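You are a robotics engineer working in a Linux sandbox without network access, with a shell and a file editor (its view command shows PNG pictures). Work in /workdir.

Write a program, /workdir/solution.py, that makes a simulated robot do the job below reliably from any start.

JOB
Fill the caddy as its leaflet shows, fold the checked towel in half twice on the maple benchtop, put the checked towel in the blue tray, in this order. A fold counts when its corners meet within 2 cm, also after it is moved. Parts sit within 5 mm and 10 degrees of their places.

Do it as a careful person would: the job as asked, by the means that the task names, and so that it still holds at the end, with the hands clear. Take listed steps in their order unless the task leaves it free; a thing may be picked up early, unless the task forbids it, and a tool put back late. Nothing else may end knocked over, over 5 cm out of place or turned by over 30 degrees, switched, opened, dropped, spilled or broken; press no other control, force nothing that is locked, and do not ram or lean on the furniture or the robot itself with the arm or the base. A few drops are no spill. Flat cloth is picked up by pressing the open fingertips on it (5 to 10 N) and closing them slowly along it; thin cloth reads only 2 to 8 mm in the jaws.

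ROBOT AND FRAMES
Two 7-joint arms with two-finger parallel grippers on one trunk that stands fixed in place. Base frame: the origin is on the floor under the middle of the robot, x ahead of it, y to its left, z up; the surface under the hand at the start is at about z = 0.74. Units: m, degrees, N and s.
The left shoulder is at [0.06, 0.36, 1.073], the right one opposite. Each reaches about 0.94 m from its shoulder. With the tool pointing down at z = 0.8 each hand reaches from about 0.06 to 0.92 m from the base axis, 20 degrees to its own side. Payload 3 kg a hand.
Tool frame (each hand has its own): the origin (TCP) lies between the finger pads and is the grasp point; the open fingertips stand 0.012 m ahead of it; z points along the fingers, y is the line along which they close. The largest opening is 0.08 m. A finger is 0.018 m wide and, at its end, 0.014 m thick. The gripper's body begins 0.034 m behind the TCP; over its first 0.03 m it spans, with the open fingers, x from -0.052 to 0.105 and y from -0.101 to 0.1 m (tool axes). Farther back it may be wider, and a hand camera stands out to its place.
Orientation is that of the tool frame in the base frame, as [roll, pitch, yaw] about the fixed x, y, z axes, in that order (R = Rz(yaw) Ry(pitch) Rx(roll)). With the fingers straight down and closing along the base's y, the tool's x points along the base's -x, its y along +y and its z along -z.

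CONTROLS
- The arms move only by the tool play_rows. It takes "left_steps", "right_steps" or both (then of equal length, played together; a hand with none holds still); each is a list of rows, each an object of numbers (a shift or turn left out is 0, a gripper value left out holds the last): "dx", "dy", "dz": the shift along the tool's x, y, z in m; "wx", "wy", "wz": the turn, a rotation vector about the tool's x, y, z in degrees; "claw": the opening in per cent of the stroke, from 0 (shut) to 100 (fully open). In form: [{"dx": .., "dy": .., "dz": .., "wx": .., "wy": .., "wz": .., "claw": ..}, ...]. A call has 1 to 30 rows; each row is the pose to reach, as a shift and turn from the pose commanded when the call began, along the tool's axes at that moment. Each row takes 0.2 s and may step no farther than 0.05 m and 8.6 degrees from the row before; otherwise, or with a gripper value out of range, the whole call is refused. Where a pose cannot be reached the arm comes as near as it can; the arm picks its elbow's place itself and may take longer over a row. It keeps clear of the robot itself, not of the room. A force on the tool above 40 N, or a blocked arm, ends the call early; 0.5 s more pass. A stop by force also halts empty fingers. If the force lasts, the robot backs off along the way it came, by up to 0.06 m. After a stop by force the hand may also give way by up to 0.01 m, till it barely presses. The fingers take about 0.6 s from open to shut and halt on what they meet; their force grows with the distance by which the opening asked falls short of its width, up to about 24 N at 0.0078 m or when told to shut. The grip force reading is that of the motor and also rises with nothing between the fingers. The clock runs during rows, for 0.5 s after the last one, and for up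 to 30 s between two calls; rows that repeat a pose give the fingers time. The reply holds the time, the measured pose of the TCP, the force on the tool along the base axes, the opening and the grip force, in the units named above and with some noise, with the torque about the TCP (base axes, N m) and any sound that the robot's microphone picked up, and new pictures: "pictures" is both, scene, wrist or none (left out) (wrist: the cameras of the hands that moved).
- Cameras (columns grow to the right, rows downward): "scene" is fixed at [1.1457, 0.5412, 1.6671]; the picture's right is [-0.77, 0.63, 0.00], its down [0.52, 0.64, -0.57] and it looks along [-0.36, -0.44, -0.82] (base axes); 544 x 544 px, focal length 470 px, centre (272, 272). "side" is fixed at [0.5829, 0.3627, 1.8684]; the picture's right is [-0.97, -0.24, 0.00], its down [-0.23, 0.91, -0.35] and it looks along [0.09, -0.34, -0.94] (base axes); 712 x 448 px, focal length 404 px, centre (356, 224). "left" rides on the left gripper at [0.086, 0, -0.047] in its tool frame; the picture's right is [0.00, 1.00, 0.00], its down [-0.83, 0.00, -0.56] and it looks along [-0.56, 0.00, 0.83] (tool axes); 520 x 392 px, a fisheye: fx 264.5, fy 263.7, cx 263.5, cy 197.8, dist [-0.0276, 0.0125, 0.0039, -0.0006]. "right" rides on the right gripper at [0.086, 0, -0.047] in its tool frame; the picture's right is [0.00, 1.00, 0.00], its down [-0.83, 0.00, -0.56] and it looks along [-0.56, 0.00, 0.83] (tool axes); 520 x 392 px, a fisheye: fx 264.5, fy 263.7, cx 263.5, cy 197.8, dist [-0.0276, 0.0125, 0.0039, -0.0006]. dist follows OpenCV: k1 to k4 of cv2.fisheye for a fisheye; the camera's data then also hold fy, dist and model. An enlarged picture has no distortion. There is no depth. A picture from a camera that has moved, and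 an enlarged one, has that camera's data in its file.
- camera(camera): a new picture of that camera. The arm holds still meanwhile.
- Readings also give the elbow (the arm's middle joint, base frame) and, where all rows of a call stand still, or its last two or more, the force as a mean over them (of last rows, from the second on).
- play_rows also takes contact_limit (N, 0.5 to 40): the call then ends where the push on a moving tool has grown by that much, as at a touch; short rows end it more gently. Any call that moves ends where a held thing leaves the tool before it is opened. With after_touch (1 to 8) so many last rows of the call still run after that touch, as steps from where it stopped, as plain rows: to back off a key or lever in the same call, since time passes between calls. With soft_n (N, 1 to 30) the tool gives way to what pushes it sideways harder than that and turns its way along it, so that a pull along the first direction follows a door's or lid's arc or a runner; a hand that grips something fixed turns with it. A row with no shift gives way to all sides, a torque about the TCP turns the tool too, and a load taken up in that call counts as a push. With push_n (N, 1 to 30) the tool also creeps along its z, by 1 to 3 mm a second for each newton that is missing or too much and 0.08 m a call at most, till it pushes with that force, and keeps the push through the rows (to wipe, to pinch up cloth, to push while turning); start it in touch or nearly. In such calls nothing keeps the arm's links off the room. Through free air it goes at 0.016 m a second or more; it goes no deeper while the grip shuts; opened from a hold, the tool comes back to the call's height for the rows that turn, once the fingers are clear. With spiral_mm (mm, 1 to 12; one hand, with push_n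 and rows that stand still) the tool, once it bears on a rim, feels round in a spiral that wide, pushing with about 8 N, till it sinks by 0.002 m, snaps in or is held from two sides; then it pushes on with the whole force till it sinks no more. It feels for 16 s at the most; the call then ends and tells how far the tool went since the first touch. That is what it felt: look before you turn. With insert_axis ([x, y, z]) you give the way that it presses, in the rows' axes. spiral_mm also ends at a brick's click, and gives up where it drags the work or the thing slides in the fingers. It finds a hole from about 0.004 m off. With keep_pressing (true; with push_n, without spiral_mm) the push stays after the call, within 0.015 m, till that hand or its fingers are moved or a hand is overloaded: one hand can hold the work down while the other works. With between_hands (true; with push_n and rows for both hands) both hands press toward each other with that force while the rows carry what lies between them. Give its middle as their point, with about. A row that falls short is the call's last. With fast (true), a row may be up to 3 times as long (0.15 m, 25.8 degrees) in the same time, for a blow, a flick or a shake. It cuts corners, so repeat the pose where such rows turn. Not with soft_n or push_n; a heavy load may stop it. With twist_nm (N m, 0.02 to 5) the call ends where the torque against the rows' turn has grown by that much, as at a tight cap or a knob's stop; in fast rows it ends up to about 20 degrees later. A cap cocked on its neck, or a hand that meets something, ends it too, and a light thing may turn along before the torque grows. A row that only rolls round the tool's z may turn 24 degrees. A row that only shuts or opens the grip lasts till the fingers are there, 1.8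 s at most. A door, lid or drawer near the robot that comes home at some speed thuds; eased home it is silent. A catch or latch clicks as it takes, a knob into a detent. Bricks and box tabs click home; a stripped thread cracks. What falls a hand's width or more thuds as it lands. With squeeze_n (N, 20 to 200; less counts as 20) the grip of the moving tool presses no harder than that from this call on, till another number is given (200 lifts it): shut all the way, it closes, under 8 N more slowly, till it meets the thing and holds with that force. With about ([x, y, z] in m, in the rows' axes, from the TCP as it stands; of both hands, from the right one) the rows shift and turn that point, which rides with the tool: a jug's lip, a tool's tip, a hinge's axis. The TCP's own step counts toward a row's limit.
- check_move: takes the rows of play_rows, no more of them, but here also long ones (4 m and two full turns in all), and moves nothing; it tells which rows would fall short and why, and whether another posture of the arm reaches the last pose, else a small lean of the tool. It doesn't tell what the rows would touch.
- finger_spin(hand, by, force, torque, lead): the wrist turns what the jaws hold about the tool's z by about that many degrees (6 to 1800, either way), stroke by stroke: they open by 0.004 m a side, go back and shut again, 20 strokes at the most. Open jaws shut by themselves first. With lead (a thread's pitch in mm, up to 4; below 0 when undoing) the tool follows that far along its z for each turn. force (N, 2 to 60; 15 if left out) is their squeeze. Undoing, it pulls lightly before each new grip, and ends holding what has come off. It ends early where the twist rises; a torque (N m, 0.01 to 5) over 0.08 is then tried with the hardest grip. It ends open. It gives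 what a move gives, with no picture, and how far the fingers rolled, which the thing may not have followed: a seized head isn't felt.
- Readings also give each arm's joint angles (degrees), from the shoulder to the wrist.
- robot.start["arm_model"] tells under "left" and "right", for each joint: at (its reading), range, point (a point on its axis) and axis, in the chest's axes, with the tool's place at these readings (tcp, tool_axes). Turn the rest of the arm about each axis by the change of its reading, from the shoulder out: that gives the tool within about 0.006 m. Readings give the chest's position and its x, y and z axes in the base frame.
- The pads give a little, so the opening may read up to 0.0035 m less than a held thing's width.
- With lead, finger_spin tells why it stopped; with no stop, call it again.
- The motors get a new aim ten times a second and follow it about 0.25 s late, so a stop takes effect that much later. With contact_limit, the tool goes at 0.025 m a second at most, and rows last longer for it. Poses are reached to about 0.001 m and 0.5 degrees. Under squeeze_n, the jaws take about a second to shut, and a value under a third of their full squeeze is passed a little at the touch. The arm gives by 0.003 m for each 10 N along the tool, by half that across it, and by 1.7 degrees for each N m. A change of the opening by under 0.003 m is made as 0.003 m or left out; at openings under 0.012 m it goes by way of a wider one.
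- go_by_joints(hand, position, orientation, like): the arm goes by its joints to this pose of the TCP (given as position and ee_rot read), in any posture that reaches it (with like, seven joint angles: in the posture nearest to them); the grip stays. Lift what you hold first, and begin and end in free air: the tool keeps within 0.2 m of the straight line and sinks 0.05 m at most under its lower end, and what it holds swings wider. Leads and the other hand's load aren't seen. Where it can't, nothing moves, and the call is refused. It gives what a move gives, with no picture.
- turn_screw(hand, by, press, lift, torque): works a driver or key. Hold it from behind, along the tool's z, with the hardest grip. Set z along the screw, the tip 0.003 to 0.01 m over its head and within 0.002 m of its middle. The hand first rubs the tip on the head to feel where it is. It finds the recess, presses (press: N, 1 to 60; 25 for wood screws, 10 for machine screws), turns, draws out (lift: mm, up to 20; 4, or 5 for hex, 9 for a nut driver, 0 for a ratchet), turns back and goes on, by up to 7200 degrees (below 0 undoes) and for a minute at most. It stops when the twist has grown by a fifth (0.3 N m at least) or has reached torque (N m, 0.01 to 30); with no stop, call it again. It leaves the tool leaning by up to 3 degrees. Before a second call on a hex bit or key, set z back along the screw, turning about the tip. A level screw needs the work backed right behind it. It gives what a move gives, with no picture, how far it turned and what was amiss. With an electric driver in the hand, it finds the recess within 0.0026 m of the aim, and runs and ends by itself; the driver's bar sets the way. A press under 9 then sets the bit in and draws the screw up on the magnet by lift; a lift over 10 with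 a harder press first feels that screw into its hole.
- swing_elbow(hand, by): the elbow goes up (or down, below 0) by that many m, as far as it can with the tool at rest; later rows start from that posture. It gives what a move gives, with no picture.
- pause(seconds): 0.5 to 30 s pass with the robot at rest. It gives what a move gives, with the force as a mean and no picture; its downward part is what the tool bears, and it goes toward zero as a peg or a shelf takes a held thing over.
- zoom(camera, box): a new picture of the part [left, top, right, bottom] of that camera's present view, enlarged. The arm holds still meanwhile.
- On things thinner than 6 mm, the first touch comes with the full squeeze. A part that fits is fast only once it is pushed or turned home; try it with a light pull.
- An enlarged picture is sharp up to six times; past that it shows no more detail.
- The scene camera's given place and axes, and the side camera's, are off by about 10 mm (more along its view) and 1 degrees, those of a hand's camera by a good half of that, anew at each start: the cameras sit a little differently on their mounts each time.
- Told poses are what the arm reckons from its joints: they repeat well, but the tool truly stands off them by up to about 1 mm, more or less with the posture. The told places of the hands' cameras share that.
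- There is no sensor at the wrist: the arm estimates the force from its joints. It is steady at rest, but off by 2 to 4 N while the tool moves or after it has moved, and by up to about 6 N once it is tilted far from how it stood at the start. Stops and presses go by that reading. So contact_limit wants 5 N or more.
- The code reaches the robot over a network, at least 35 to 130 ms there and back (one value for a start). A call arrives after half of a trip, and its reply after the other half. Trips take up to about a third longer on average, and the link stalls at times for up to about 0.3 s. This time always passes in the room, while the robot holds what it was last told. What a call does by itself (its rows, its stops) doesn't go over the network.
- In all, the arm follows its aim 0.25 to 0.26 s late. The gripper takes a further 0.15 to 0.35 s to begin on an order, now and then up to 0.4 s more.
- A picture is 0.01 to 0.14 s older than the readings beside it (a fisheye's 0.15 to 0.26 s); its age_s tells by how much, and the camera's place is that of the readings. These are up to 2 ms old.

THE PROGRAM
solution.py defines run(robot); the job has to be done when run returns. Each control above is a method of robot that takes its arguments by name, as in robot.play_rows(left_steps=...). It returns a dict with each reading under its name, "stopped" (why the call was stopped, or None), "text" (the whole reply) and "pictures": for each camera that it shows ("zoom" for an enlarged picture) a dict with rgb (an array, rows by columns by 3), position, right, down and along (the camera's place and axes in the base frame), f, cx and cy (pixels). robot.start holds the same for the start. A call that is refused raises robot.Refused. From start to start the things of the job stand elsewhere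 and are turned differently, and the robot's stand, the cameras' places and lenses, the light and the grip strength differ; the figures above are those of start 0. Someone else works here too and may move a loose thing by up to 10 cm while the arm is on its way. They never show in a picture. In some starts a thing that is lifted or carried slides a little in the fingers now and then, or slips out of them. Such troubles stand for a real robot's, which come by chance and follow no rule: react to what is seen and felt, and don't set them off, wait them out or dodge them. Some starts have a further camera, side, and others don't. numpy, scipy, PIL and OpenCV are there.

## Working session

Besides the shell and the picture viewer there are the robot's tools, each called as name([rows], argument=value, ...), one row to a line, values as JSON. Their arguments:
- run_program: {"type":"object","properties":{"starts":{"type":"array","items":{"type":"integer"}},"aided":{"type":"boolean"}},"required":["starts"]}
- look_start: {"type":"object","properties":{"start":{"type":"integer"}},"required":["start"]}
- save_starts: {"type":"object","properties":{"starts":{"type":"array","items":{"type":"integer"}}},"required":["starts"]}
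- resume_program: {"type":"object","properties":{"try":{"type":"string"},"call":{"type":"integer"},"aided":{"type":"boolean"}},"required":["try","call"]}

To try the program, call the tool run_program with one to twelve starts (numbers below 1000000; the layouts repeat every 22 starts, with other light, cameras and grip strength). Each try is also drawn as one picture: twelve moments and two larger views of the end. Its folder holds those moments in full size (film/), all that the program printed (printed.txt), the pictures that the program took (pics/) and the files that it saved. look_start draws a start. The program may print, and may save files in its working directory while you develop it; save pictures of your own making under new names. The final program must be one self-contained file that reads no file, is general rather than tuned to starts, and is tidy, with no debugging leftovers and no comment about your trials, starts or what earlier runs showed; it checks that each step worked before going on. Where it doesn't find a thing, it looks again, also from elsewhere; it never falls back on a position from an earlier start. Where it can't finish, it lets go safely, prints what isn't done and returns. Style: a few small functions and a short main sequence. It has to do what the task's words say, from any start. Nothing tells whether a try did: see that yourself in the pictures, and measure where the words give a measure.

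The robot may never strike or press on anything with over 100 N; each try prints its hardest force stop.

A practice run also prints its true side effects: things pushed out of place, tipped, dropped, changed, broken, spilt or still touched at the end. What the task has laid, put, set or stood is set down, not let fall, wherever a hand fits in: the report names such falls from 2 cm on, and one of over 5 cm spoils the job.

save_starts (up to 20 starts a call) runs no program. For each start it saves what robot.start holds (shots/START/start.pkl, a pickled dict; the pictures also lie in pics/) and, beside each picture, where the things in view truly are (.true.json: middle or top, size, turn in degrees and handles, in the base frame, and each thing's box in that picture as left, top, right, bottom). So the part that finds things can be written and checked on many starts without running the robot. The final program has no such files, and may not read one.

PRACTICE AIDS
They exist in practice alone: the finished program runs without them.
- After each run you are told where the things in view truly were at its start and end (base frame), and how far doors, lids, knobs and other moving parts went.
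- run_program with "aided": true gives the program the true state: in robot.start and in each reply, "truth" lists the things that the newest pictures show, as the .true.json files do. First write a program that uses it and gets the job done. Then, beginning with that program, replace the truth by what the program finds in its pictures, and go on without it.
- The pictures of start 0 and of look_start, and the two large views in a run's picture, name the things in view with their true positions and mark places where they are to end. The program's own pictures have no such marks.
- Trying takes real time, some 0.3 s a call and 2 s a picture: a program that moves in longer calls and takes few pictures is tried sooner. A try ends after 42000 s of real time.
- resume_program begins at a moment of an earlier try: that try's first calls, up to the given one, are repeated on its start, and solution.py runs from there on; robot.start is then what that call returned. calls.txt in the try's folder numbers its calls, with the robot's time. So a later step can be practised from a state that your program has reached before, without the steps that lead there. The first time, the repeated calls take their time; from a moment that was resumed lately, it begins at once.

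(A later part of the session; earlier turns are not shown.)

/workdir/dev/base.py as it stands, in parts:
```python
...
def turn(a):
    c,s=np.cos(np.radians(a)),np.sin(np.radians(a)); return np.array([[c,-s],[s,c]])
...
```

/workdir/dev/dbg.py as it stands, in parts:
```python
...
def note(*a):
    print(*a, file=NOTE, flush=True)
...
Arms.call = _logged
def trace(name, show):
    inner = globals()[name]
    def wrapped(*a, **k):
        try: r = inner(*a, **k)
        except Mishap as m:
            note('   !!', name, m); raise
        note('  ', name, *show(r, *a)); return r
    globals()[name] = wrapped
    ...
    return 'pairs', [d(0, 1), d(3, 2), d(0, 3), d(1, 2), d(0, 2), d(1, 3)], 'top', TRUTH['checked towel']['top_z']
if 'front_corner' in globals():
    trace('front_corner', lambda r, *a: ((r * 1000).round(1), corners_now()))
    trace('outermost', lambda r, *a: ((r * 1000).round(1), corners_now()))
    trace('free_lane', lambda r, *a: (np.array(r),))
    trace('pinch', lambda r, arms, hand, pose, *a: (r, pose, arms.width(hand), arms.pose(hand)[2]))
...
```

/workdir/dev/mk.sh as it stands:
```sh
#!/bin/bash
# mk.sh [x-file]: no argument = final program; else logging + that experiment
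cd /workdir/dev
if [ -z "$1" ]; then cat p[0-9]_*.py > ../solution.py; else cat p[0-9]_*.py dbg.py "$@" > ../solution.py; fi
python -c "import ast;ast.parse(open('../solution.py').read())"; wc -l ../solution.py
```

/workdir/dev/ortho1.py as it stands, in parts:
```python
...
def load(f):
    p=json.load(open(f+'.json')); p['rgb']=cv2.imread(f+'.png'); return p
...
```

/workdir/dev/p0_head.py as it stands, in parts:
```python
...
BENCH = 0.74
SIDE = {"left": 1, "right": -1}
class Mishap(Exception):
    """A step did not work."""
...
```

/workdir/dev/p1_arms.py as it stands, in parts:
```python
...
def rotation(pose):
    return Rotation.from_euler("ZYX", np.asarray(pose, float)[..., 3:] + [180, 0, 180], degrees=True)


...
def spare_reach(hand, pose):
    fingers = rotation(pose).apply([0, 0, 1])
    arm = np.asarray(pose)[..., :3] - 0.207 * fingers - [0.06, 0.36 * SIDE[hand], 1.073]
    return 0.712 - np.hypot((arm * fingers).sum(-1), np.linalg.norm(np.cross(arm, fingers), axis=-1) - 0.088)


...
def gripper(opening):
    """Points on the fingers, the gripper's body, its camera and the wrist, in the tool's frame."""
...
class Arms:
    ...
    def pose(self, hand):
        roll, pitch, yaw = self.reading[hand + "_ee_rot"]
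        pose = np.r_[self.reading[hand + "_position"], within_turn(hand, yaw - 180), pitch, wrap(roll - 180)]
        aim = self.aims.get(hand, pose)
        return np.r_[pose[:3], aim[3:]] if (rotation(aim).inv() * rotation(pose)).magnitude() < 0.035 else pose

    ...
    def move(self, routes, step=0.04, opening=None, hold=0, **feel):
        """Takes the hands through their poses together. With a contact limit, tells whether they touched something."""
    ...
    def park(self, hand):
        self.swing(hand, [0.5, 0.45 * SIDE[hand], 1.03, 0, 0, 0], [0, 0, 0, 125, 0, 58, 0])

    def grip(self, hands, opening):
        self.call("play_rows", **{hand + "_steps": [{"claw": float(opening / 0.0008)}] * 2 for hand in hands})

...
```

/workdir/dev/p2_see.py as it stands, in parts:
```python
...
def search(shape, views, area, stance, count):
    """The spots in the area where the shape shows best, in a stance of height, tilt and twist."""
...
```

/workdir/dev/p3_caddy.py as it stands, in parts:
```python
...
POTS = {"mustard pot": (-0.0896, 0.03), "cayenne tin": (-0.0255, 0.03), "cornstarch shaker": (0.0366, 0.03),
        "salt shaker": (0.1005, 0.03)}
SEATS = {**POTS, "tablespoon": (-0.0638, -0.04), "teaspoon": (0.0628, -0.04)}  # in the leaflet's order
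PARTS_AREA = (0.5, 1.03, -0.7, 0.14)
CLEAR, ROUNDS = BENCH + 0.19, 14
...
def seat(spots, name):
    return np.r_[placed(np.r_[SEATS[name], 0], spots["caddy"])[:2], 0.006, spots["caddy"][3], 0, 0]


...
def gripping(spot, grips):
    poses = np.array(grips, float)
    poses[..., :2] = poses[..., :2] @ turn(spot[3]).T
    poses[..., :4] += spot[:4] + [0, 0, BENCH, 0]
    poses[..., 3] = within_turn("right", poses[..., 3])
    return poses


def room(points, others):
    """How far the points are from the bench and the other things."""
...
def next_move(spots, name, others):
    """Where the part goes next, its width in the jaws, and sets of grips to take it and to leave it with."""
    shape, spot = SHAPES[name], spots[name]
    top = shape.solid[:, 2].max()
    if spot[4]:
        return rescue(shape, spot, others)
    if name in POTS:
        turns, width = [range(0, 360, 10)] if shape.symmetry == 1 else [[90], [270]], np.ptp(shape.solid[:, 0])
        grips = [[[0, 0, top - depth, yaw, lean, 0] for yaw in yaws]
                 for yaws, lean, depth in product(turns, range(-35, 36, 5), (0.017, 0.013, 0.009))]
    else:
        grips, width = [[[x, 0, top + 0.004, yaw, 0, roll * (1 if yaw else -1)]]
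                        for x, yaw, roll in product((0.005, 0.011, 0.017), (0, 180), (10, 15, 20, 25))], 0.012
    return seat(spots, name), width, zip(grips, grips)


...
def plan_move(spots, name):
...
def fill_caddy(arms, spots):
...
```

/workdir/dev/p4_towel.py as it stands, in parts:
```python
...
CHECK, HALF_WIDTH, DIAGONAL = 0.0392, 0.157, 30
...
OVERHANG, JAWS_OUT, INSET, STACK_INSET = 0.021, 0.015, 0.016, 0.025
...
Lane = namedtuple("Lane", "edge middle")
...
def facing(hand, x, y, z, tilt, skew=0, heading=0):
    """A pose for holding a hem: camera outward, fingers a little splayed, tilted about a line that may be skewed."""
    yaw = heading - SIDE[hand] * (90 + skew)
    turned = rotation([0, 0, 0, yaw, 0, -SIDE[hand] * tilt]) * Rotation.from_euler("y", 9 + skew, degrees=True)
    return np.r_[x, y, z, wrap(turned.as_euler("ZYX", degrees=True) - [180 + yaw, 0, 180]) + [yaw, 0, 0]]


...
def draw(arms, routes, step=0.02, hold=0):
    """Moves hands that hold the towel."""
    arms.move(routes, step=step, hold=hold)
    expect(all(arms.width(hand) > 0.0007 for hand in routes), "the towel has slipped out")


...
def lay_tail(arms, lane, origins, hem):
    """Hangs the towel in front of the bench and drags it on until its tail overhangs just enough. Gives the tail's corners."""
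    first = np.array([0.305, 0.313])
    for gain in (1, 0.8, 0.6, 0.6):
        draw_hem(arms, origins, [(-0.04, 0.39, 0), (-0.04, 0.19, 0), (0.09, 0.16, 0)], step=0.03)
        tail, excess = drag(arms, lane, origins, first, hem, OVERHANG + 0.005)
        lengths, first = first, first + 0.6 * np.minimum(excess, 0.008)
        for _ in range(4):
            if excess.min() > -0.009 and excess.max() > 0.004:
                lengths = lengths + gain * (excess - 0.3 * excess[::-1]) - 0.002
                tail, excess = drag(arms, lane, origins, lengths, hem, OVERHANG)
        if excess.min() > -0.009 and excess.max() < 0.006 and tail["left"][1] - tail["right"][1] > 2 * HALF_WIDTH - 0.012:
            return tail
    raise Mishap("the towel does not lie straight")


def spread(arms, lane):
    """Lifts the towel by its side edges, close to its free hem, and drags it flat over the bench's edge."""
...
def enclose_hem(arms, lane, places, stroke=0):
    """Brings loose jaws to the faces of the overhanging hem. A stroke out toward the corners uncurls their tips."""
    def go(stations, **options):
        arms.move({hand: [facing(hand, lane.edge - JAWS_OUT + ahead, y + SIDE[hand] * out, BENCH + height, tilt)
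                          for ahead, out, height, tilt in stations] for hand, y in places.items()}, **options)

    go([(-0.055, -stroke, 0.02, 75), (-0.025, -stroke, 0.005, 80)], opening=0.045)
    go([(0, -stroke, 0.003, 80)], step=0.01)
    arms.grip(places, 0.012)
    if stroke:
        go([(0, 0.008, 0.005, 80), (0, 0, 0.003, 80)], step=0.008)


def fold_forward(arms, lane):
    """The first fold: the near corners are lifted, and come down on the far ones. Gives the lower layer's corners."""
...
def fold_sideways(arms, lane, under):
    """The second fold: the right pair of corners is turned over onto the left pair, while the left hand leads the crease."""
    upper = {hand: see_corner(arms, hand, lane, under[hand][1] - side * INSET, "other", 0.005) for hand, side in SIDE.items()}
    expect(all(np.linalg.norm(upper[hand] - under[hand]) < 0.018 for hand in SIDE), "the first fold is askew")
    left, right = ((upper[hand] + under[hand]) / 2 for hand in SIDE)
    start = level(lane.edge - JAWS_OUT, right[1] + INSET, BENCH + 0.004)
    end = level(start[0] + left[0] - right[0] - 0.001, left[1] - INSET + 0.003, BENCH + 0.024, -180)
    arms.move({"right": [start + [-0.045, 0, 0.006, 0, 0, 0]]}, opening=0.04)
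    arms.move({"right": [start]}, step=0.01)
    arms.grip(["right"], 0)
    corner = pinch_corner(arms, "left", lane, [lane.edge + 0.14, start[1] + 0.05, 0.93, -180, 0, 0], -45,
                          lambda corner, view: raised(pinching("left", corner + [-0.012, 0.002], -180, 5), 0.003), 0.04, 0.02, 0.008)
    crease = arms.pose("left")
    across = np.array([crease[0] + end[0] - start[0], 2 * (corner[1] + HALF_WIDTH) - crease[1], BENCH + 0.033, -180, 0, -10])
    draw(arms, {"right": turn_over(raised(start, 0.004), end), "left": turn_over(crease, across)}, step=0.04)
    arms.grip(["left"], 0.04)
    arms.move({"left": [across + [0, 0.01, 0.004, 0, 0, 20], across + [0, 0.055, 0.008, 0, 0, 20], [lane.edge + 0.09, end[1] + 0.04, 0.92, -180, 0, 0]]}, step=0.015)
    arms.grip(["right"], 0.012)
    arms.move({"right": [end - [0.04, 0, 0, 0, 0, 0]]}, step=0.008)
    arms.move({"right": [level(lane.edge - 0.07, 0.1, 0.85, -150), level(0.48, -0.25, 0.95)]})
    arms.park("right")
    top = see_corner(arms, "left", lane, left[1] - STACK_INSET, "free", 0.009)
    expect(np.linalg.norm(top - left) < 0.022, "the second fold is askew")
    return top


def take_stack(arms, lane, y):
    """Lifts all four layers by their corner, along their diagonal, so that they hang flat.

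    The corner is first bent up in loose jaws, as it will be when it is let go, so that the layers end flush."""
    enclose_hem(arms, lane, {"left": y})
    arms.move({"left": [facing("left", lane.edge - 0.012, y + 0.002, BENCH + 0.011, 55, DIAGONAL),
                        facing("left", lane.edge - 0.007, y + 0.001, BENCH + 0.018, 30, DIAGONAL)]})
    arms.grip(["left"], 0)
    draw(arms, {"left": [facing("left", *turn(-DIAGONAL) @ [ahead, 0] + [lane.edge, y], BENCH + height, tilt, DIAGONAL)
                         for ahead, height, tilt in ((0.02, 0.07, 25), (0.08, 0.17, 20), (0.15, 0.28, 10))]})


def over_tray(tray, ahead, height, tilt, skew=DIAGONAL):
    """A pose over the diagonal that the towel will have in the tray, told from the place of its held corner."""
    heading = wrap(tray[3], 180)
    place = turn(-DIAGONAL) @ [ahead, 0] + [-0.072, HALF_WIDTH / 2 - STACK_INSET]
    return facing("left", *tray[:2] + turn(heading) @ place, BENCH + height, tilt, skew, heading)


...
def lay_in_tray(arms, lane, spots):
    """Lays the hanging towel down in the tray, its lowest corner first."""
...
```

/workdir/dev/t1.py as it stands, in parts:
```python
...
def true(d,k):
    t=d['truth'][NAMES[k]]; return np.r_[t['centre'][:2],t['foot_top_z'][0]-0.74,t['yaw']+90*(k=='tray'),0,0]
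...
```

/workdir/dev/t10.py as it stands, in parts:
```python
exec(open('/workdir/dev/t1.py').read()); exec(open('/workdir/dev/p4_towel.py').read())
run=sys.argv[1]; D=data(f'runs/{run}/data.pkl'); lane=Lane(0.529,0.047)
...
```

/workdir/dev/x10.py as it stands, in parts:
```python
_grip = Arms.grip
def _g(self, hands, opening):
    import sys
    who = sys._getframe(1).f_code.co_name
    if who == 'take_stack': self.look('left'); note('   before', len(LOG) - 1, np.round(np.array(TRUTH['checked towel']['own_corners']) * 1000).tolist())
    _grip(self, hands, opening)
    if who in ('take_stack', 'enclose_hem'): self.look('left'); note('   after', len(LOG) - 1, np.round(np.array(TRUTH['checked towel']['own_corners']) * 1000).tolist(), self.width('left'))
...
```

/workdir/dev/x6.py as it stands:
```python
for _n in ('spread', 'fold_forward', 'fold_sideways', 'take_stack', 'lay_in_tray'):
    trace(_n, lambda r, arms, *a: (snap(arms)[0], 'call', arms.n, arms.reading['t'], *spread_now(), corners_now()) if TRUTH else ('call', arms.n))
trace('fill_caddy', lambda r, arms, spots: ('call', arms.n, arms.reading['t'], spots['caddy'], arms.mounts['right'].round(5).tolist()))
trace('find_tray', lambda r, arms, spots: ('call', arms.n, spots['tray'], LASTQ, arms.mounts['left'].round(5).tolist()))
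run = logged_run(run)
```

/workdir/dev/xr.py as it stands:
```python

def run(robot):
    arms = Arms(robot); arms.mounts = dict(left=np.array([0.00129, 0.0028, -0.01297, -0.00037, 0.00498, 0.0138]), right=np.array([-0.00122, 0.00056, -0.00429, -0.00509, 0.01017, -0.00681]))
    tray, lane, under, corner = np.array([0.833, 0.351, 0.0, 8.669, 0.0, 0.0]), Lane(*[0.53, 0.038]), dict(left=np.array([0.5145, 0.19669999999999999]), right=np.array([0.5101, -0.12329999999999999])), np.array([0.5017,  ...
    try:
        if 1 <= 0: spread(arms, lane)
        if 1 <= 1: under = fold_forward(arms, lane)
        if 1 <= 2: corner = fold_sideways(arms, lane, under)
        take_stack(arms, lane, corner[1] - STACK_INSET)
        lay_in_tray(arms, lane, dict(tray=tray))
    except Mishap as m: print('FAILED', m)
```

View /workdir/view/m.png

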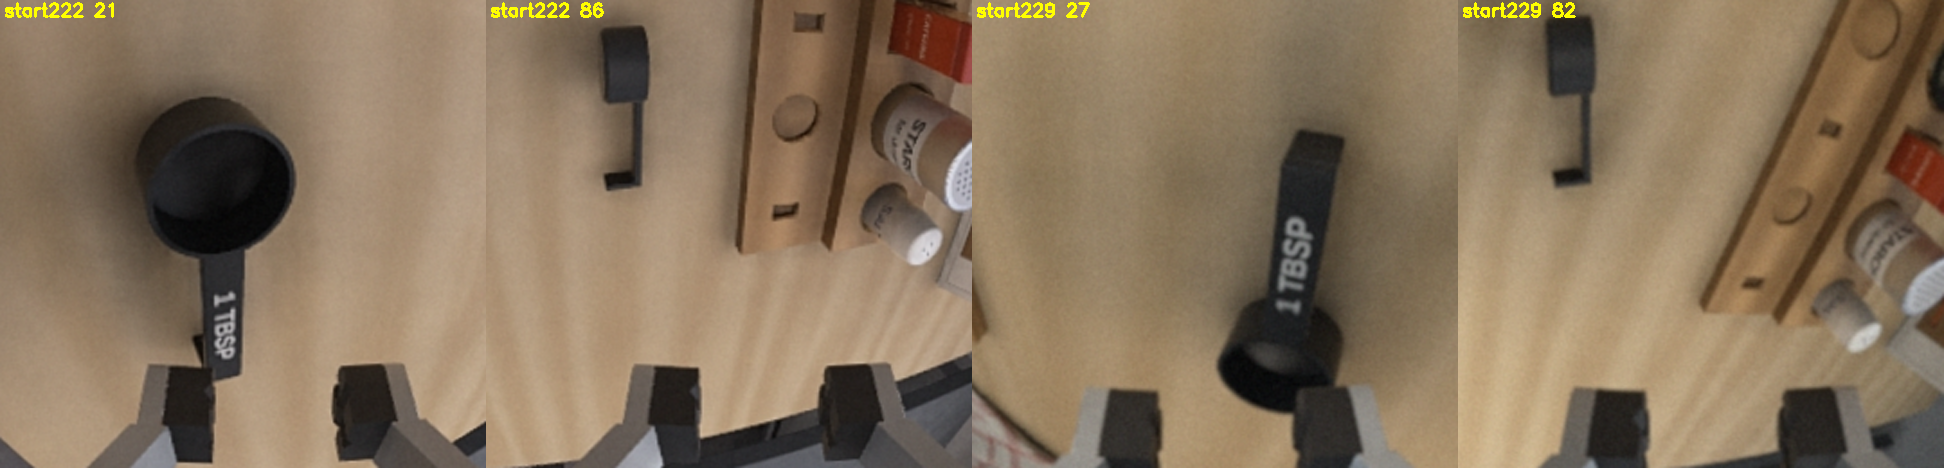

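```bash
cd /workdir/dev; python - <<'E'
def rep(a,b):
    global s
    assert s.count(a)==1,a
    s=s.replace(a,b)
s=open('p4_towel.py').read()
rep('''    go([(-0.055, -stroke, 0.02, 75), (-0.025, -stroke, 0.005, 80)], opening=0.045)
    go([(0, -stroke, 0.003, 80)], step=0.01)
    arms.grip(places, 0.012)
    if stroke:
        go([(0, 0.008, 0.005, 80), (0, 0, 0.003, 80)], step=0.008)
''','''    go([(-0.055, -stroke, 0.015, 78), (-0.03, -stroke, 0.002, 86)], opening=0.075)
    go([(0, -stroke, 0.002, 86)], step=0.01)
    arms.grip(places, 0.012)
    go([(0, stroke / 4, 0.005, 82), (0, 0, 0.003, 80)], step=0.008)
''')
rep("np.array([0.305, 0.313])","np.array([0.307, 0.309])")
rep("excess.min() > -0.009 and excess.max() > 0.004:","excess.min() > -0.009 and excess.max() > 0.002:")
rep("[start + [-0.045, 0, 0.006, 0, 0, 0]]}, opening=0.04)","[start + [-0.045, 0, 0.006, 0, 0, 0]]}, opening=0.06)")
rep(s[s.index('    enclose_hem(arms, lane, {"left": y})'):s.index('def over_tray')],'''    for thickness in (0.0038, 0.0038, 0.002):
        enclose_hem(arms, lane, {"left": y})
        arms.move({"left": [facing("left", lane.edge - 0.012, y + 0.002, BENCH + 0.011, 55, DIAGONAL),
                            facing("left", lane.edge - 0.007, y + 0.001, BENCH + 0.018, 30, DIAGONAL)]})
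        arms.grip(["left"], 0)
        if arms.width("left") > thickness:
            return draw(arms, {"left": [facing("left", *turn(-DIAGONAL) @ [ahead, 0] + [lane.edge, y], BENCH + height, tilt, DIAGONAL)
                                        for ahead, height, tilt in ((0.02, 0.07, 25), (0.08, 0.17, 20), (0.15, 0.28, 10))]})
        arms.grip(["left"], 0.02)
        arms.move({"left": [facing("left", lane.edge - 0.05, y, BENCH + 0.03, 55)]}, step=0.015)
    raise Mishap("the folded towel could not be gripped")


''')
open('p4_towel.py','w').write(s)
s=open('p3_caddy.py').read()
rep(s[s.index('    if name in POTS:\n        turns'):s.index('    return seat(spots, name), width')],'''    if name == "teaspoon":
        grips, width = [[[x, 0, top + 0.004, yaw, 0, roll * (1 if yaw else -1)]]
                        for x, yaw, roll in product((0.011, 0.017), (0, 180), (10, 15))], 0.012
    else:
        turns = {1: [range(0, 360, 10)], 180: [[90], [270]], 360: [[-32], [32], [148], [212]]}[shape.symmetry]
        depths = (0.017, 0.013, 0.009) if name in POTS else (-0.005,)
        grips, width = [[[shape.solid[:, 0].mean(), 0, top - depth, yaw, lean, 0] for yaw in yaws]
                        for yaws, lean, depth in product(turns, range(-35, 36, 5), depths)], np.ptp(shape.solid[:, 0])
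''')
open('p3_caddy.py','w').write(s)
s=open('dbg.py').read()
s=s.replace("def trace(name, show):","_grip = Arms.grip\ndef _lg(self, hands, opening):\n    _grip(self, hands, opening)\n    if self.n > 100 or TOWEL_ONLY: note('   grip', opening, [self.width(h) for h in hands])\nArms.grip = _lg; TOWEL_ONLY = False\ndef trace(name, show):")
open('dbg.py','w').write(s)
E
ls t*.py; cat x5.py; ls ../shots | tr '\n' ' '; head -c 600 ../shots/0/pics/*scene.true.json
```

```text
t1.py
t10.py
t11.py
t12.py
t13.py
t14.py
t15.py
t16.py
t2.py
t3.py
t4.py
t5.py
t6.py
t7.py
t8.py
t9.py
tails.py
top.py
ROUNDS = 6
SEED = {0.377: {'salt shaker': [0.681, -0.201, 0, 0, 0, 0]}, 0.391: {'cornstarch shaker': [0.708, -0.437, 0.024, -90, 90, 0]}}
_locate = locate
@logged_run
def run(robot):
    global locate
    arms = Arms(robot); arms.call('zoom', camera='scene', box=[0, 0, 544, 544])
    y = TRUTH['linen tray']['top'][1]; seed = SEED[min(SEED, key=lambda k: abs(k - y))]
    def locate(spots, name, views):
        if name in seed and name not in spots: spots[name] = np.array(seed[name], float)
        return _locate(spots, name, views)
    arms.move({'right': [at_height(arms.pose('right'), 0.98)]}, opening=0.08)
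    try: fill_caddy(arms, {})
    except Mishap as m: print('FAILED', m)
0 1 10 11 12 13 14 15 16 17 18 19 2 20 21 22 23 24 25 3 4 5 6 7 8 9 {"time_s": 0.0, "things": [{"name": "seasoning caddy", "centre": [0.854, -0.351, 0.753], "size": [0.26, 0.136, 0.026], "yaw": -96.0, "tilt": 0, "foot_top_z": [0.74, 0.766], "box": [96, 177, 188, 260]}, {"name": "wholegrain mustard pot", "centre": [0.711, -0.284, 0.778], "size": [0.054, 0.054, 0.076], "yaw": -96.0, "tilt": 0, "foot_top_z": [0.74, 0.816], "box": [187, 179, 210, 213]}, {"name": "cayenne tin", "centre": [0.701, -0.11, 0.779], "size": [0.03, 0.043, 0.078], "yaw": -48.0, "tilt": 0, "foot_top_z": [0.74, 0.818], "box": [233, 215, 249, 248]}, {"name": "cornstarch shaker", "centre": [0.
```

```bash
cd /workdir/dev; cat > t17.py <<'E'
import json,glob
exec(''.join(open(f).read() for f in sorted(glob.glob('/workdir/dev/p[0-3]_*.py'))))
np.set_printoptions(precision=3,suppress=True,linewidth=200)
NAMES={'mustard pot':'wholegrain mustard pot','cayenne tin':'cayenne tin','cornstarch shaker':'cornstarch shaker','salt shaker':'small salt shaker','tablespoon':'tablespoon scoop','teaspoon':'teaspoon scoop','caddy':'seasoning caddy'}
for n in range(22):
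    T={}
    for f in glob.glob(f'/workdir/shots/{n}/pics/*.true.json'):
        for t in json.load(open(f))['things']: T[t['name']]=t
    try: spots={k:np.r_[T[v]['centre'][:2],0,T[v]['yaw'],0,0] for k,v in NAMES.items()}
    except KeyError as e: print(n,'missing',e); continue
    for k in POTS: spots[k]=seat(spots,k)
    out=[]
    for name in ('tablespoon','teaspoon'):
        p=plan_move(spots,name); others={k:s for k,s in spots.items() if k!=name}
        a,b=gripping(spots[name],p.pick),gripping(p.goal,p.put)
        pts=lambda pose,o: gripper(o)@rotation(pose).as_matrix().T+pose[:3]
        out.append(f"{np.array(p.pick)[[0,3,4,5]]} room {room(pts(a,p.width+.016),others).min()*1000:.0f} pots {room(pts(b,p.width+.008),{k:spots[k] for k in POTS}).min()*1000:.0f} caddy {room(pts(b,p.width+.008),{'caddy':spots['caddy']}).min()*1000:.0f} reach {spare_reach('right',b)*1000:.0f} yaw {a[3]:.0f},{b[3]:.0f}")
        spots[name]=p.goal
    print(n,*out)
E
python t17.py
```

```text
0 [-0.026 32.    25.     0.   ] room 20 pots 6 caddy -2 reach 41 yaw -42,-64 [  0.017 180.      0.     10.   ] room 13 pots -2 caddy -2 reach 75 yaw 106,84
1 [-0.026 32.    25.     0.   ] room 20 pots 6 caddy -2 reach 63 yaw -44,-53 [  0.017 180.      0.     10.   ] room 13 pots -2 caddy -2 reach 78 yaw 95,95
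2 [-0.026 32.    25.     0.   ] room 20 pots 6 caddy -2 reach 67 yaw -68,-55 [  0.017 180.      0.     10.   ] room 13 pots -2 caddy -2 reach 72 yaw 84,93
3 [-0.026 32.    25.     0.   ] room 20 pots 6 caddy -2 reach 95 yaw -60,-48 [  0.017 180.      0.     10.   ] room 13 pots -2 caddy -2 reach 70 yaw 62,100
4 [-0.026 32.    25.     0.   ] room 20 pots 6 caddy -2 reach 36 yaw -61,-64 [  0.017 180.      0.     10.   ] room 13 pots -2 caddy -2 reach 95 yaw 85,84
5 [-0.026 32.    25.     0.   ] room 20 pots 6 caddy -2 reach 72 yaw -72,-49 [  0.017   0.      0.    -10.   ] room 13 pots -2 caddy -2 reach 62 yaw -73,-81
6 [-0.026 32.    25.     0.   ] room 20 pots 6 caddy -2 reach 16 yaw -64,-71 [  0.017 180.      0.     10.   ] room 13 pots -2 caddy -2 reach 97 yaw 90,77
7 [-0.026 32.    25.     0.   ] room 20 pots 6 caddy -2 reach 78 yaw -67,-55 [  0.017 180.      0.     10.   ] room 13 pots -2 caddy -2 reach 80 yaw 73,93
8 [-0.026 32.    25.     0.   ] room 20 pots 6 caddy -2 reach 97 yaw -59,-50 [  0.017 180.      0.     10.   ] room 13 pots -2 caddy -2 reach 72 yaw 95,98
9 [-0.026 32.    25.     0.   ] room 20 pots 6 caddy -2 reach 60 yaw -52,-59 [  0.017 180.      0.     10.   ] room 13 pots -2 caddy -2 reach 85 yaw 102,89
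10 [-0.026 32.    25.     0.   ] room 20 pots 6 caddy -2 reach 32 yaw -47,-67 [  0.017 180.      0.     10.   ] room 13 pots -2 caddy -2 reach 79 yaw 123,81
11 [-0.026 32.    25.     0.   ] room 20 pots 6 caddy -2 reach 69 yaw -36,-50 [  0.017 180.      0.     10.   ] room 13 pots -2 caddy -2 reach 61 yaw 62,98
12 [-0.026 32.    25.     0.   ] room 20 pots 6 caddy -2 reach 71 yaw -59,-52 [  0.017 180.      0.     10.   ] room 13 pots -2 caddy -2 reach 74 yaw 64,96
13 [-0.026 32.    25.     0.   ] room 20 pots 6 caddy -2 reach 80 yaw -58,-48 [  0.017   0.      0.    -10.   ] room 13 pots -2 caddy -2 reach 51 yaw -61,-80
14 [-0.026 32.    25.     0.   ] room 20 pots 6 caddy -2 reach 95 yaw -69,-46 [  0.017 180.      0.     10.   ] room 13 pots -2 caddy -2 reach 54 yaw 59,102
15 [-0.026 32.    25.     0.   ] room 20 pots 6 caddy -2 reach 63 yaw -47,-54 [  0.017 180.      0.     10.   ] room 13 pots -2 caddy -2 reach 82 yaw 68,94
16 [-0.026 32.    25.     0.   ] room 20 pots 6 caddy -2 reach 91 yaw -61,-43 [  0.017   0.      0.    -10.   ] room 13 pots -2 caddy -2 reach 42 yaw -72,-75
17 [-0.026 32.    25.     0.   ] room 20 pots 6 caddy -2 reach 72 yaw -23,-53 [  0.017   0.      0.    -10.   ] room 13 pots -2 caddy -2 reach 66 yaw -76,-85
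18 [-0.026 32.    25.     0.   ] room 20 pots 6 caddy -2 reach 58 yaw -63,-60 [  0.017 180.      0.     10.   ] room 13 pots -2 caddy -2 reach 99 yaw 67,88
19 [-0.026 32.    25.     0.   ] room 13 pots 6 caddy -2 reach 30 yaw -72,-61 [  0.017 180.      0.     10.   ] room 13 pots -2 caddy -2 reach 77 yaw 88,87
20 [-0.026 32.    25.     0.   ] room 20 pots 6 caddy -2 reach 7 yaw -61,-71 [  0.017 180.      0.     10.   ] room 13 pots -2 caddy -2 reach 93 yaw 66,77
21 [-0.026 32.     5.     0.   ] room 22 pots -5 caddy -4 reach -12 yaw -75,-77 [  0.017 180.      0.     10.   ] room 13 pots -2 caddy -2 reach 90 yaw 89,71
```

```bash
cd /workdir/dev; python - <<'E'
def rep(a,b):
    global s
    assert s.count(a)==1,a
    s=s.replace(a,b)
s=open('p3_caddy.py').read()
rep(s[s.index('    if name == "teaspoon":'):s.index('    return seat(spots, name), width')],'''    width = np.ptp(shape.solid[:, 0])
    if name in POTS:
        turns = [range(0, 360, 10)] if shape.symmetry == 1 else [[90], [270]]
        grips = [[[0, 0, top - depth, yaw, lean, 0] for yaw in yaws]
                 for yaws, lean, depth in product(turns, range(-35, 36, 5), (0.017, 0.013, 0.009))]
    elif name == "tablespoon":  # by its bowl, with the jaws aslant, past its handle and the pots
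        grips = [[[-0.029, -0.0016, top + 0.005, *angles]]
                 for angles in product((32, 38, 212, 218), range(-30, 31, 5), range(-10, 11, 5))]
    else:
        grips, width = [[[0.017, 0, top + 0.004, yaw, 0, roll]] for yaw, roll in ((0, -10), (180, 10))], 0.012
''')
open('p3_caddy.py','w').write(s)
E
python t17.py | cut -c1-90
```

```text
0 [ -0.029  38.     10.    -10.   ] room 15 pots 9 caddy 1 reach 64 yaw -36,-58 [  0.017 1
1 [-0.029 38.     0.    10.   ] room 16 pots 1 caddy 1 reach 10 yaw -38,-47 [  0.017 180. 
2 [-0.029 38.     0.    10.   ] room 16 pots 1 caddy 1 reach 12 yaw -62,-49 [  0.017 180. 
3 [-0.029 38.     0.    10.   ] room 16 pots 1 caddy 1 reach 34 yaw -54,-42 [  0.017 180. 
4 [ -0.029  38.     10.    -10.   ] room 15 pots 9 caddy 1 reach 64 yaw -55,-58 [  0.017 1
5 [-0.029 38.     0.    10.   ] room 16 pots 1 caddy 1 reach 14 yaw -66,-43 [  0.017   0. 
6 [ -0.029  38.     10.    -10.   ] room 15 pots 9 caddy 1 reach 50 yaw -58,-65 [  0.017 1
7 [-0.029 38.     0.    10.   ] room 16 pots 1 caddy 1 reach 22 yaw -61,-49 [  0.017 180. 
8 [-0.029 38.     0.    10.   ] room 16 pots 1 caddy 1 reach 36 yaw -53,-44 [  0.017 180. 
9 [-0.029 38.     0.    10.   ] room 16 pots 1 caddy 1 reach 9 yaw -46,-53 [  0.017 180.  
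10 [ -0.029  38.     10.    -10.   ] room 15 pots 9 caddy 1 reach 58 yaw -41,-61 [  0.017 
11 [-0.029 38.     0.    10.   ] room 16 pots 1 caddy 1 reach 11 yaw -30,-44 [  0.017 180.
12 [-0.029 38.     0.    10.   ] room 16 pots 1 caddy 1 reach 15 yaw -53,-46 [  0.017 180.
13 [-0.029 38.     0.    10.   ] room 16 pots 1 caddy 1 reach 18 yaw -52,-42 [  0.017   0.
14 [-0.029 38.     0.    10.   ] room 16 pots 1 caddy 1 reach 31 yaw -63,-40 [  0.017 180.
15 [-0.029 38.     0.    10.   ] room 16 pots 1 caddy 1 reach 10 yaw -41,-48 [  0.017 180.
16 [-0.029 38.     0.    10.   ] room 16 pots 1 caddy 1 reach 26 yaw -55,-37 [  0.017   0.
17 [-0.029 38.     0.    10.   ] room 16 pots 1 caddy 1 reach 14 yaw -17,-47 [  0.017   0.
18 [-0.029 38.     0.    10.   ] room 16 pots 1 caddy 1 reach 10 yaw -57,-54 [  0.017 180.
19 [ -0.029  38.     10.    -10.   ] room 15 pots 9 caddy 1 reach 56 yaw -66,-55 [  0.017 
20 [ -0.029  38.     10.    -10.   ] room 15 pots 9 caddy 1 reach 42 yaw -55,-65 [  0.017 
21 [ -0.029  38.     10.    -10.   ] room 15 pots 9 caddy 1 reach 22 yaw -69,-71 [  0.017 
```

```bash
cd /workdir/dev; cat > t18.py <<'E'
import glob
exec(''.join(open(f).read() for f in sorted(glob.glob('/workdir/dev/p[0-3]_*.py'))))
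spots={'caddy':np.array([0.855,-0.286,0,-109,0,0])}
for k in POTS: spots[k]=seat(spots,k)
goal=seat(spots,'tablespoon')
for z,yaw,lean,roll in product((0.025,0.027),(34,38),(8,14),(-10,-7,-4)):
    g=[-0.029,-0.0016,z,yaw,lean,roll]; b=gripping(goal,g)
    pts=lambda pose,o: gripper(o)@rotation(pose).as_matrix().T+pose[:3]
    R=rotation(g); loc=lambda o,s: R.apply(np.array([[x,s*o/2,zz] for x in np.linspace(-.009,.009,19) for zz in np.linspace(-0.01,0.012,23)]))+g[:3]
    f=np.vstack([loc(0.035,1),loc(0.035,-1)]); near=f[(f[:,2]<0.0195)&(f[:,0]>-0.026)]
    ov=[20-1000*p[np.hypot(p[:,0]+0.0265,p[:,1])<np.hypot(p[:,0]+0.0265,p[:,1]).min()+0.0012][:,2].min() for p in (loc(0.035,1),loc(0.035,-1))]
    print(z,yaw,lean,roll,f"pots {room(pts(b,.044),{k:spots[k] for k in POTS}).min()*1000:.0f} caddy {room(pts(b,.044),{'caddy':spots['caddy']}).min()*1000:.1f} low {(pts(b,.036)[:,2].min()-BENCH-0.012)*1000:.1f} reach {spare_reach('right',b)*1000:.0f} handle {np.abs(near[:,1]).min()*1000-6.5:.1f} overlap {np.round(ov,1)}")
E
python t18.py
```

```text
0.025 34 8 -10 pots 3 caddy 0.9 low 0.4 reach 20 handle 1.5 overlap [-12.2  10.4]
0.025 34 8 -7 pots 3 caddy -1.1 low 2.0 reach 12 handle 2.2 overlap [-8.4  9.6]
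0.025 34 8 -4 pots 3 caddy -3.0 low 3.5 reach 2 handle 2.9 overlap [0.4 8.8]
0.025 34 14 -10 pots 8 caddy 1.4 low -0.3 reach 20 handle 0.8 overlap [-12.5  10.9]
0.025 34 14 -7 pots 8 caddy 0.1 low 1.2 reach 11 handle 1.5 overlap [-8.5 10.1]
0.025 34 14 -4 pots 7 caddy -1.8 low 2.8 reach 2 handle 2.2 overlap [0.3 9.3]
0.025 38 8 -10 pots 7 caddy 0.9 low 0.4 reach 22 handle 0.3 overlap [-12.2  10.4]
0.025 38 8 -7 pots 7 caddy -1.1 low 2.0 reach 13 handle 0.9 overlap [-8.4  9.6]
0.025 38 8 -4 pots 7 caddy -2.3 low 3.5 reach 4 handle 1.6 overlap [0.4 8.8]
0.025 38 14 -10 pots 12 caddy 1.4 low -0.3 reach 23 handle -0.6 overlap [-12.5  10.9]
0.025 38 14 -7 pots 12 caddy 0.1 low 1.2 reach 14 handle 0.2 overlap [-8.5 10.1]
0.025 38 14 -4 pots 11 caddy -1.8 low 2.8 reach 5 handle 0.9 overlap [0.3 9.3]
0.027 34 8 -10 pots 3 caddy 2.0 low 2.4 reach 21 handle 1.5 overlap [-14.2   8.4]
0.027 34 8 -7 pots 3 caddy 0.9 low 4.0 reach 12 handle 2.2 overlap [-10.4   7.6]
0.027 34 8 -4 pots 3 caddy -1.0 low 5.5 reach 2 handle 2.9 overlap [-1.6  6.8]
0.027 34 14 -10 pots 8 caddy 1.7 low 1.7 reach 20 handle 0.8 overlap [-14.5   8.9]
0.027 34 14 -7 pots 8 caddy 1.7 low 3.2 reach 11 handle 1.5 overlap [-10.5   8.1]
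0.027 34 14 -4 pots 7 caddy 0.2 low 4.8 reach 2 handle 2.2 overlap [-1.7  7.3]
0.027 38 8 -10 pots 7 caddy 2.9 low 2.4 reach 22 handle 0.3 overlap [-14.2   8.4]
0.027 38 8 -7 pots 7 caddy 0.9 low 4.0 reach 13 handle 0.9 overlap [-10.4   7.6]
0.027 38 8 -4 pots 7 caddy -1.0 low 5.5 reach 4 handle 1.6 overlap [-1.6  6.8]
0.027 38 14 -10 pots 12 caddy 3.2 low 1.7 reach 23 handle -0.6 overlap [-14.5   8.9]
0.027 38 14 -7 pots 12 caddy 2.1 low 3.2 reach 14 handle 0.2 overlap [-10.5   8.1]
0.027 38 14 -4 pots 11 caddy 0.2 low 4.8 reach 5 handle 0.9 overlap [-1.7  7.3]
```

```bash
cd /workdir/dev; python - <<'E'
def rep(a,b):
    global s
    assert s.count(a)==1,a
    s=s.replace(a,b)
s=open('p3_caddy.py').read()
rep(s[s.index('    width = np.ptp(shape.solid[:, 0])\n    if name in POTS:'):s.index('    return seat(spots, name), width')],'''    if name in POTS:
        turns, width = [range(0, 360, 10)] if shape.symmetry == 1 else [[90], [270]], np.ptp(shape.solid[:, 0])
        grips = [[[0, 0, top - depth, yaw, lean, 0] for yaw in yaws]
                 for yaws, lean, depth in product(turns, range(-35, 36, 5), (0.017, 0.013, 0.009))]
    else:
        width, (x, y, z, yaw, pitch, roll) = SCOOP_GRIPS[name]
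        grips = [[[x, y, z, yaw, pitch, roll]], [[x, y, z, yaw + 180, -pitch, -roll]]]
''')
rep('''PARTS_AREA =''','''SCOOP_GRIPS = {"tablespoon": (0.036, (-0.029, -0.0016, 0.025, 34, 14, -8)),  # by the bowl, leaning away from the pots
               "teaspoon": (0.012, (0.017, 0, 0.02, 0, 0, -10))}  # by the handle
PARTS_AREA =''')
open('p3_caddy.py','w').write(s)
E
python t17.py | cut -c1-90 | sed -n '1p;2p;20,22p'
cat > res.py <<'E'
# res.py RUN:STAGE ... [x-file]: harness that goes on from a stage (0 spread, 1 fold 1, 2 fold 2, 3 tray) of logged runs; from t=0 it fills the caddy only
import sys,re,subprocess
cases={}
def vecs(l): return [[float(x) for x in v.replace(',',' ').split()] for v in re.findall(r'\[([^\[\]]*)\]',l)]
for a in [a for a in sys.argv[1:] if ':' in a]:
    run,stage=a.split(':'); stage=int(stage); L=open(f'/workdir/runs/{run}/note.txt').read().split('\n')
    def at(key): return next((i for i,l in enumerate(L) if l.strip().startswith(key)),None)
    caddy,right=vecs(L[at('fill_caddy call')]); tray,left=vecs(L[at('find_tray call')]); lane=vecs(L[at('free_lane')])[0]
    def fronts(key,n): return [[x/1000 for x in vecs(l)[0]] for l in L[:at(key)] if l.strip().startswith('front_corner')][-n:] if at(key) else [None]*n
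    call=int(L[at('free_lane')-1].split()[0]) if stage==0 else int(re.search(r'call (\d+)',L[at(['','spread ','fold_forward ','fold_sideways '][stage])])[1])
    t=float(open(f'/workdir/runs/{run}/calls.txt').read().split('\n')[call-1].split()[1])
    cases[t]=(stage,left,right,tray,lane,fronts('fold_forward',2),fronts('fold_sideways',1)[0]); print(run,'call',call,t)
open('/workdir/dev/xr.py','w').write(f'''
CASES = {cases}
def run(robot):
    global TOWEL_ONLY
    arms = Arms(robot)
    try:
        if robot.start['t'] < 1:
            for hand in SIDE: arms.park(hand)
            return fill_caddy(arms, {{}})
        TOWEL_ONLY = True
        stage, left, right, tray, lane, u, corner = CASES[min(CASES, key=lambda t: abs(t - robot.start['t']))]
        arms.mounts = dict(left=np.array(left), right=np.array(right))
        lane, under, corner = Lane(*lane), dict(left=np.array(u[0]), right=np.array(u[1])), np.array(corner)
        if stage <= 0: spread(arms, lane)
        if stage <= 1: under = fold_forward(arms, lane)
        if stage <= 2: corner = fold_sideways(arms, lane, under)
        take_stack(arms, lane, corner[1] - STACK_INSET)
        lay_in_tray(arms, lane, dict(tray=np.array(tray)))
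    except Mishap as m: print('FAILED', m)
''')
subprocess.run(['/workdir/dev/mk.sh','xr.py',*[a for a in sys.argv[1:] if ':' not in a],'x6.py'])
E
python res.py 075_start221:3 075_start114:3 075_start151:3
```

```text
0 [-0.029 34.    14.    -8.   ] room 16 pots 8 caddy 1 reach 60 yaw -40,-62 [  0.017 180. 
1 [-0.029 34.    14.    -8.   ] room 16 pots 8 caddy 1 reach 80 yaw -42,-51 [  0.017 180. 
19 [-0.029 34.    14.    -8.   ] room 16 pots 8 caddy 1 reach 52 yaw -70,-59 [  0.017 180.
20 [-0.029 34.    14.    -8.   ] room 16 pots 8 caddy 1 reach 35 yaw -59,-69 [  0.017 180.
21 [-0.029 34.    14.    -8.   ] room 16 pots 8 caddy 1 reach 14 yaw -73,-75 [  0.017 180.
1066 ../solution.py
075_start221 call 198 430.9
075_start114 call 194 406.2
075_start151 call 195 404.9
```

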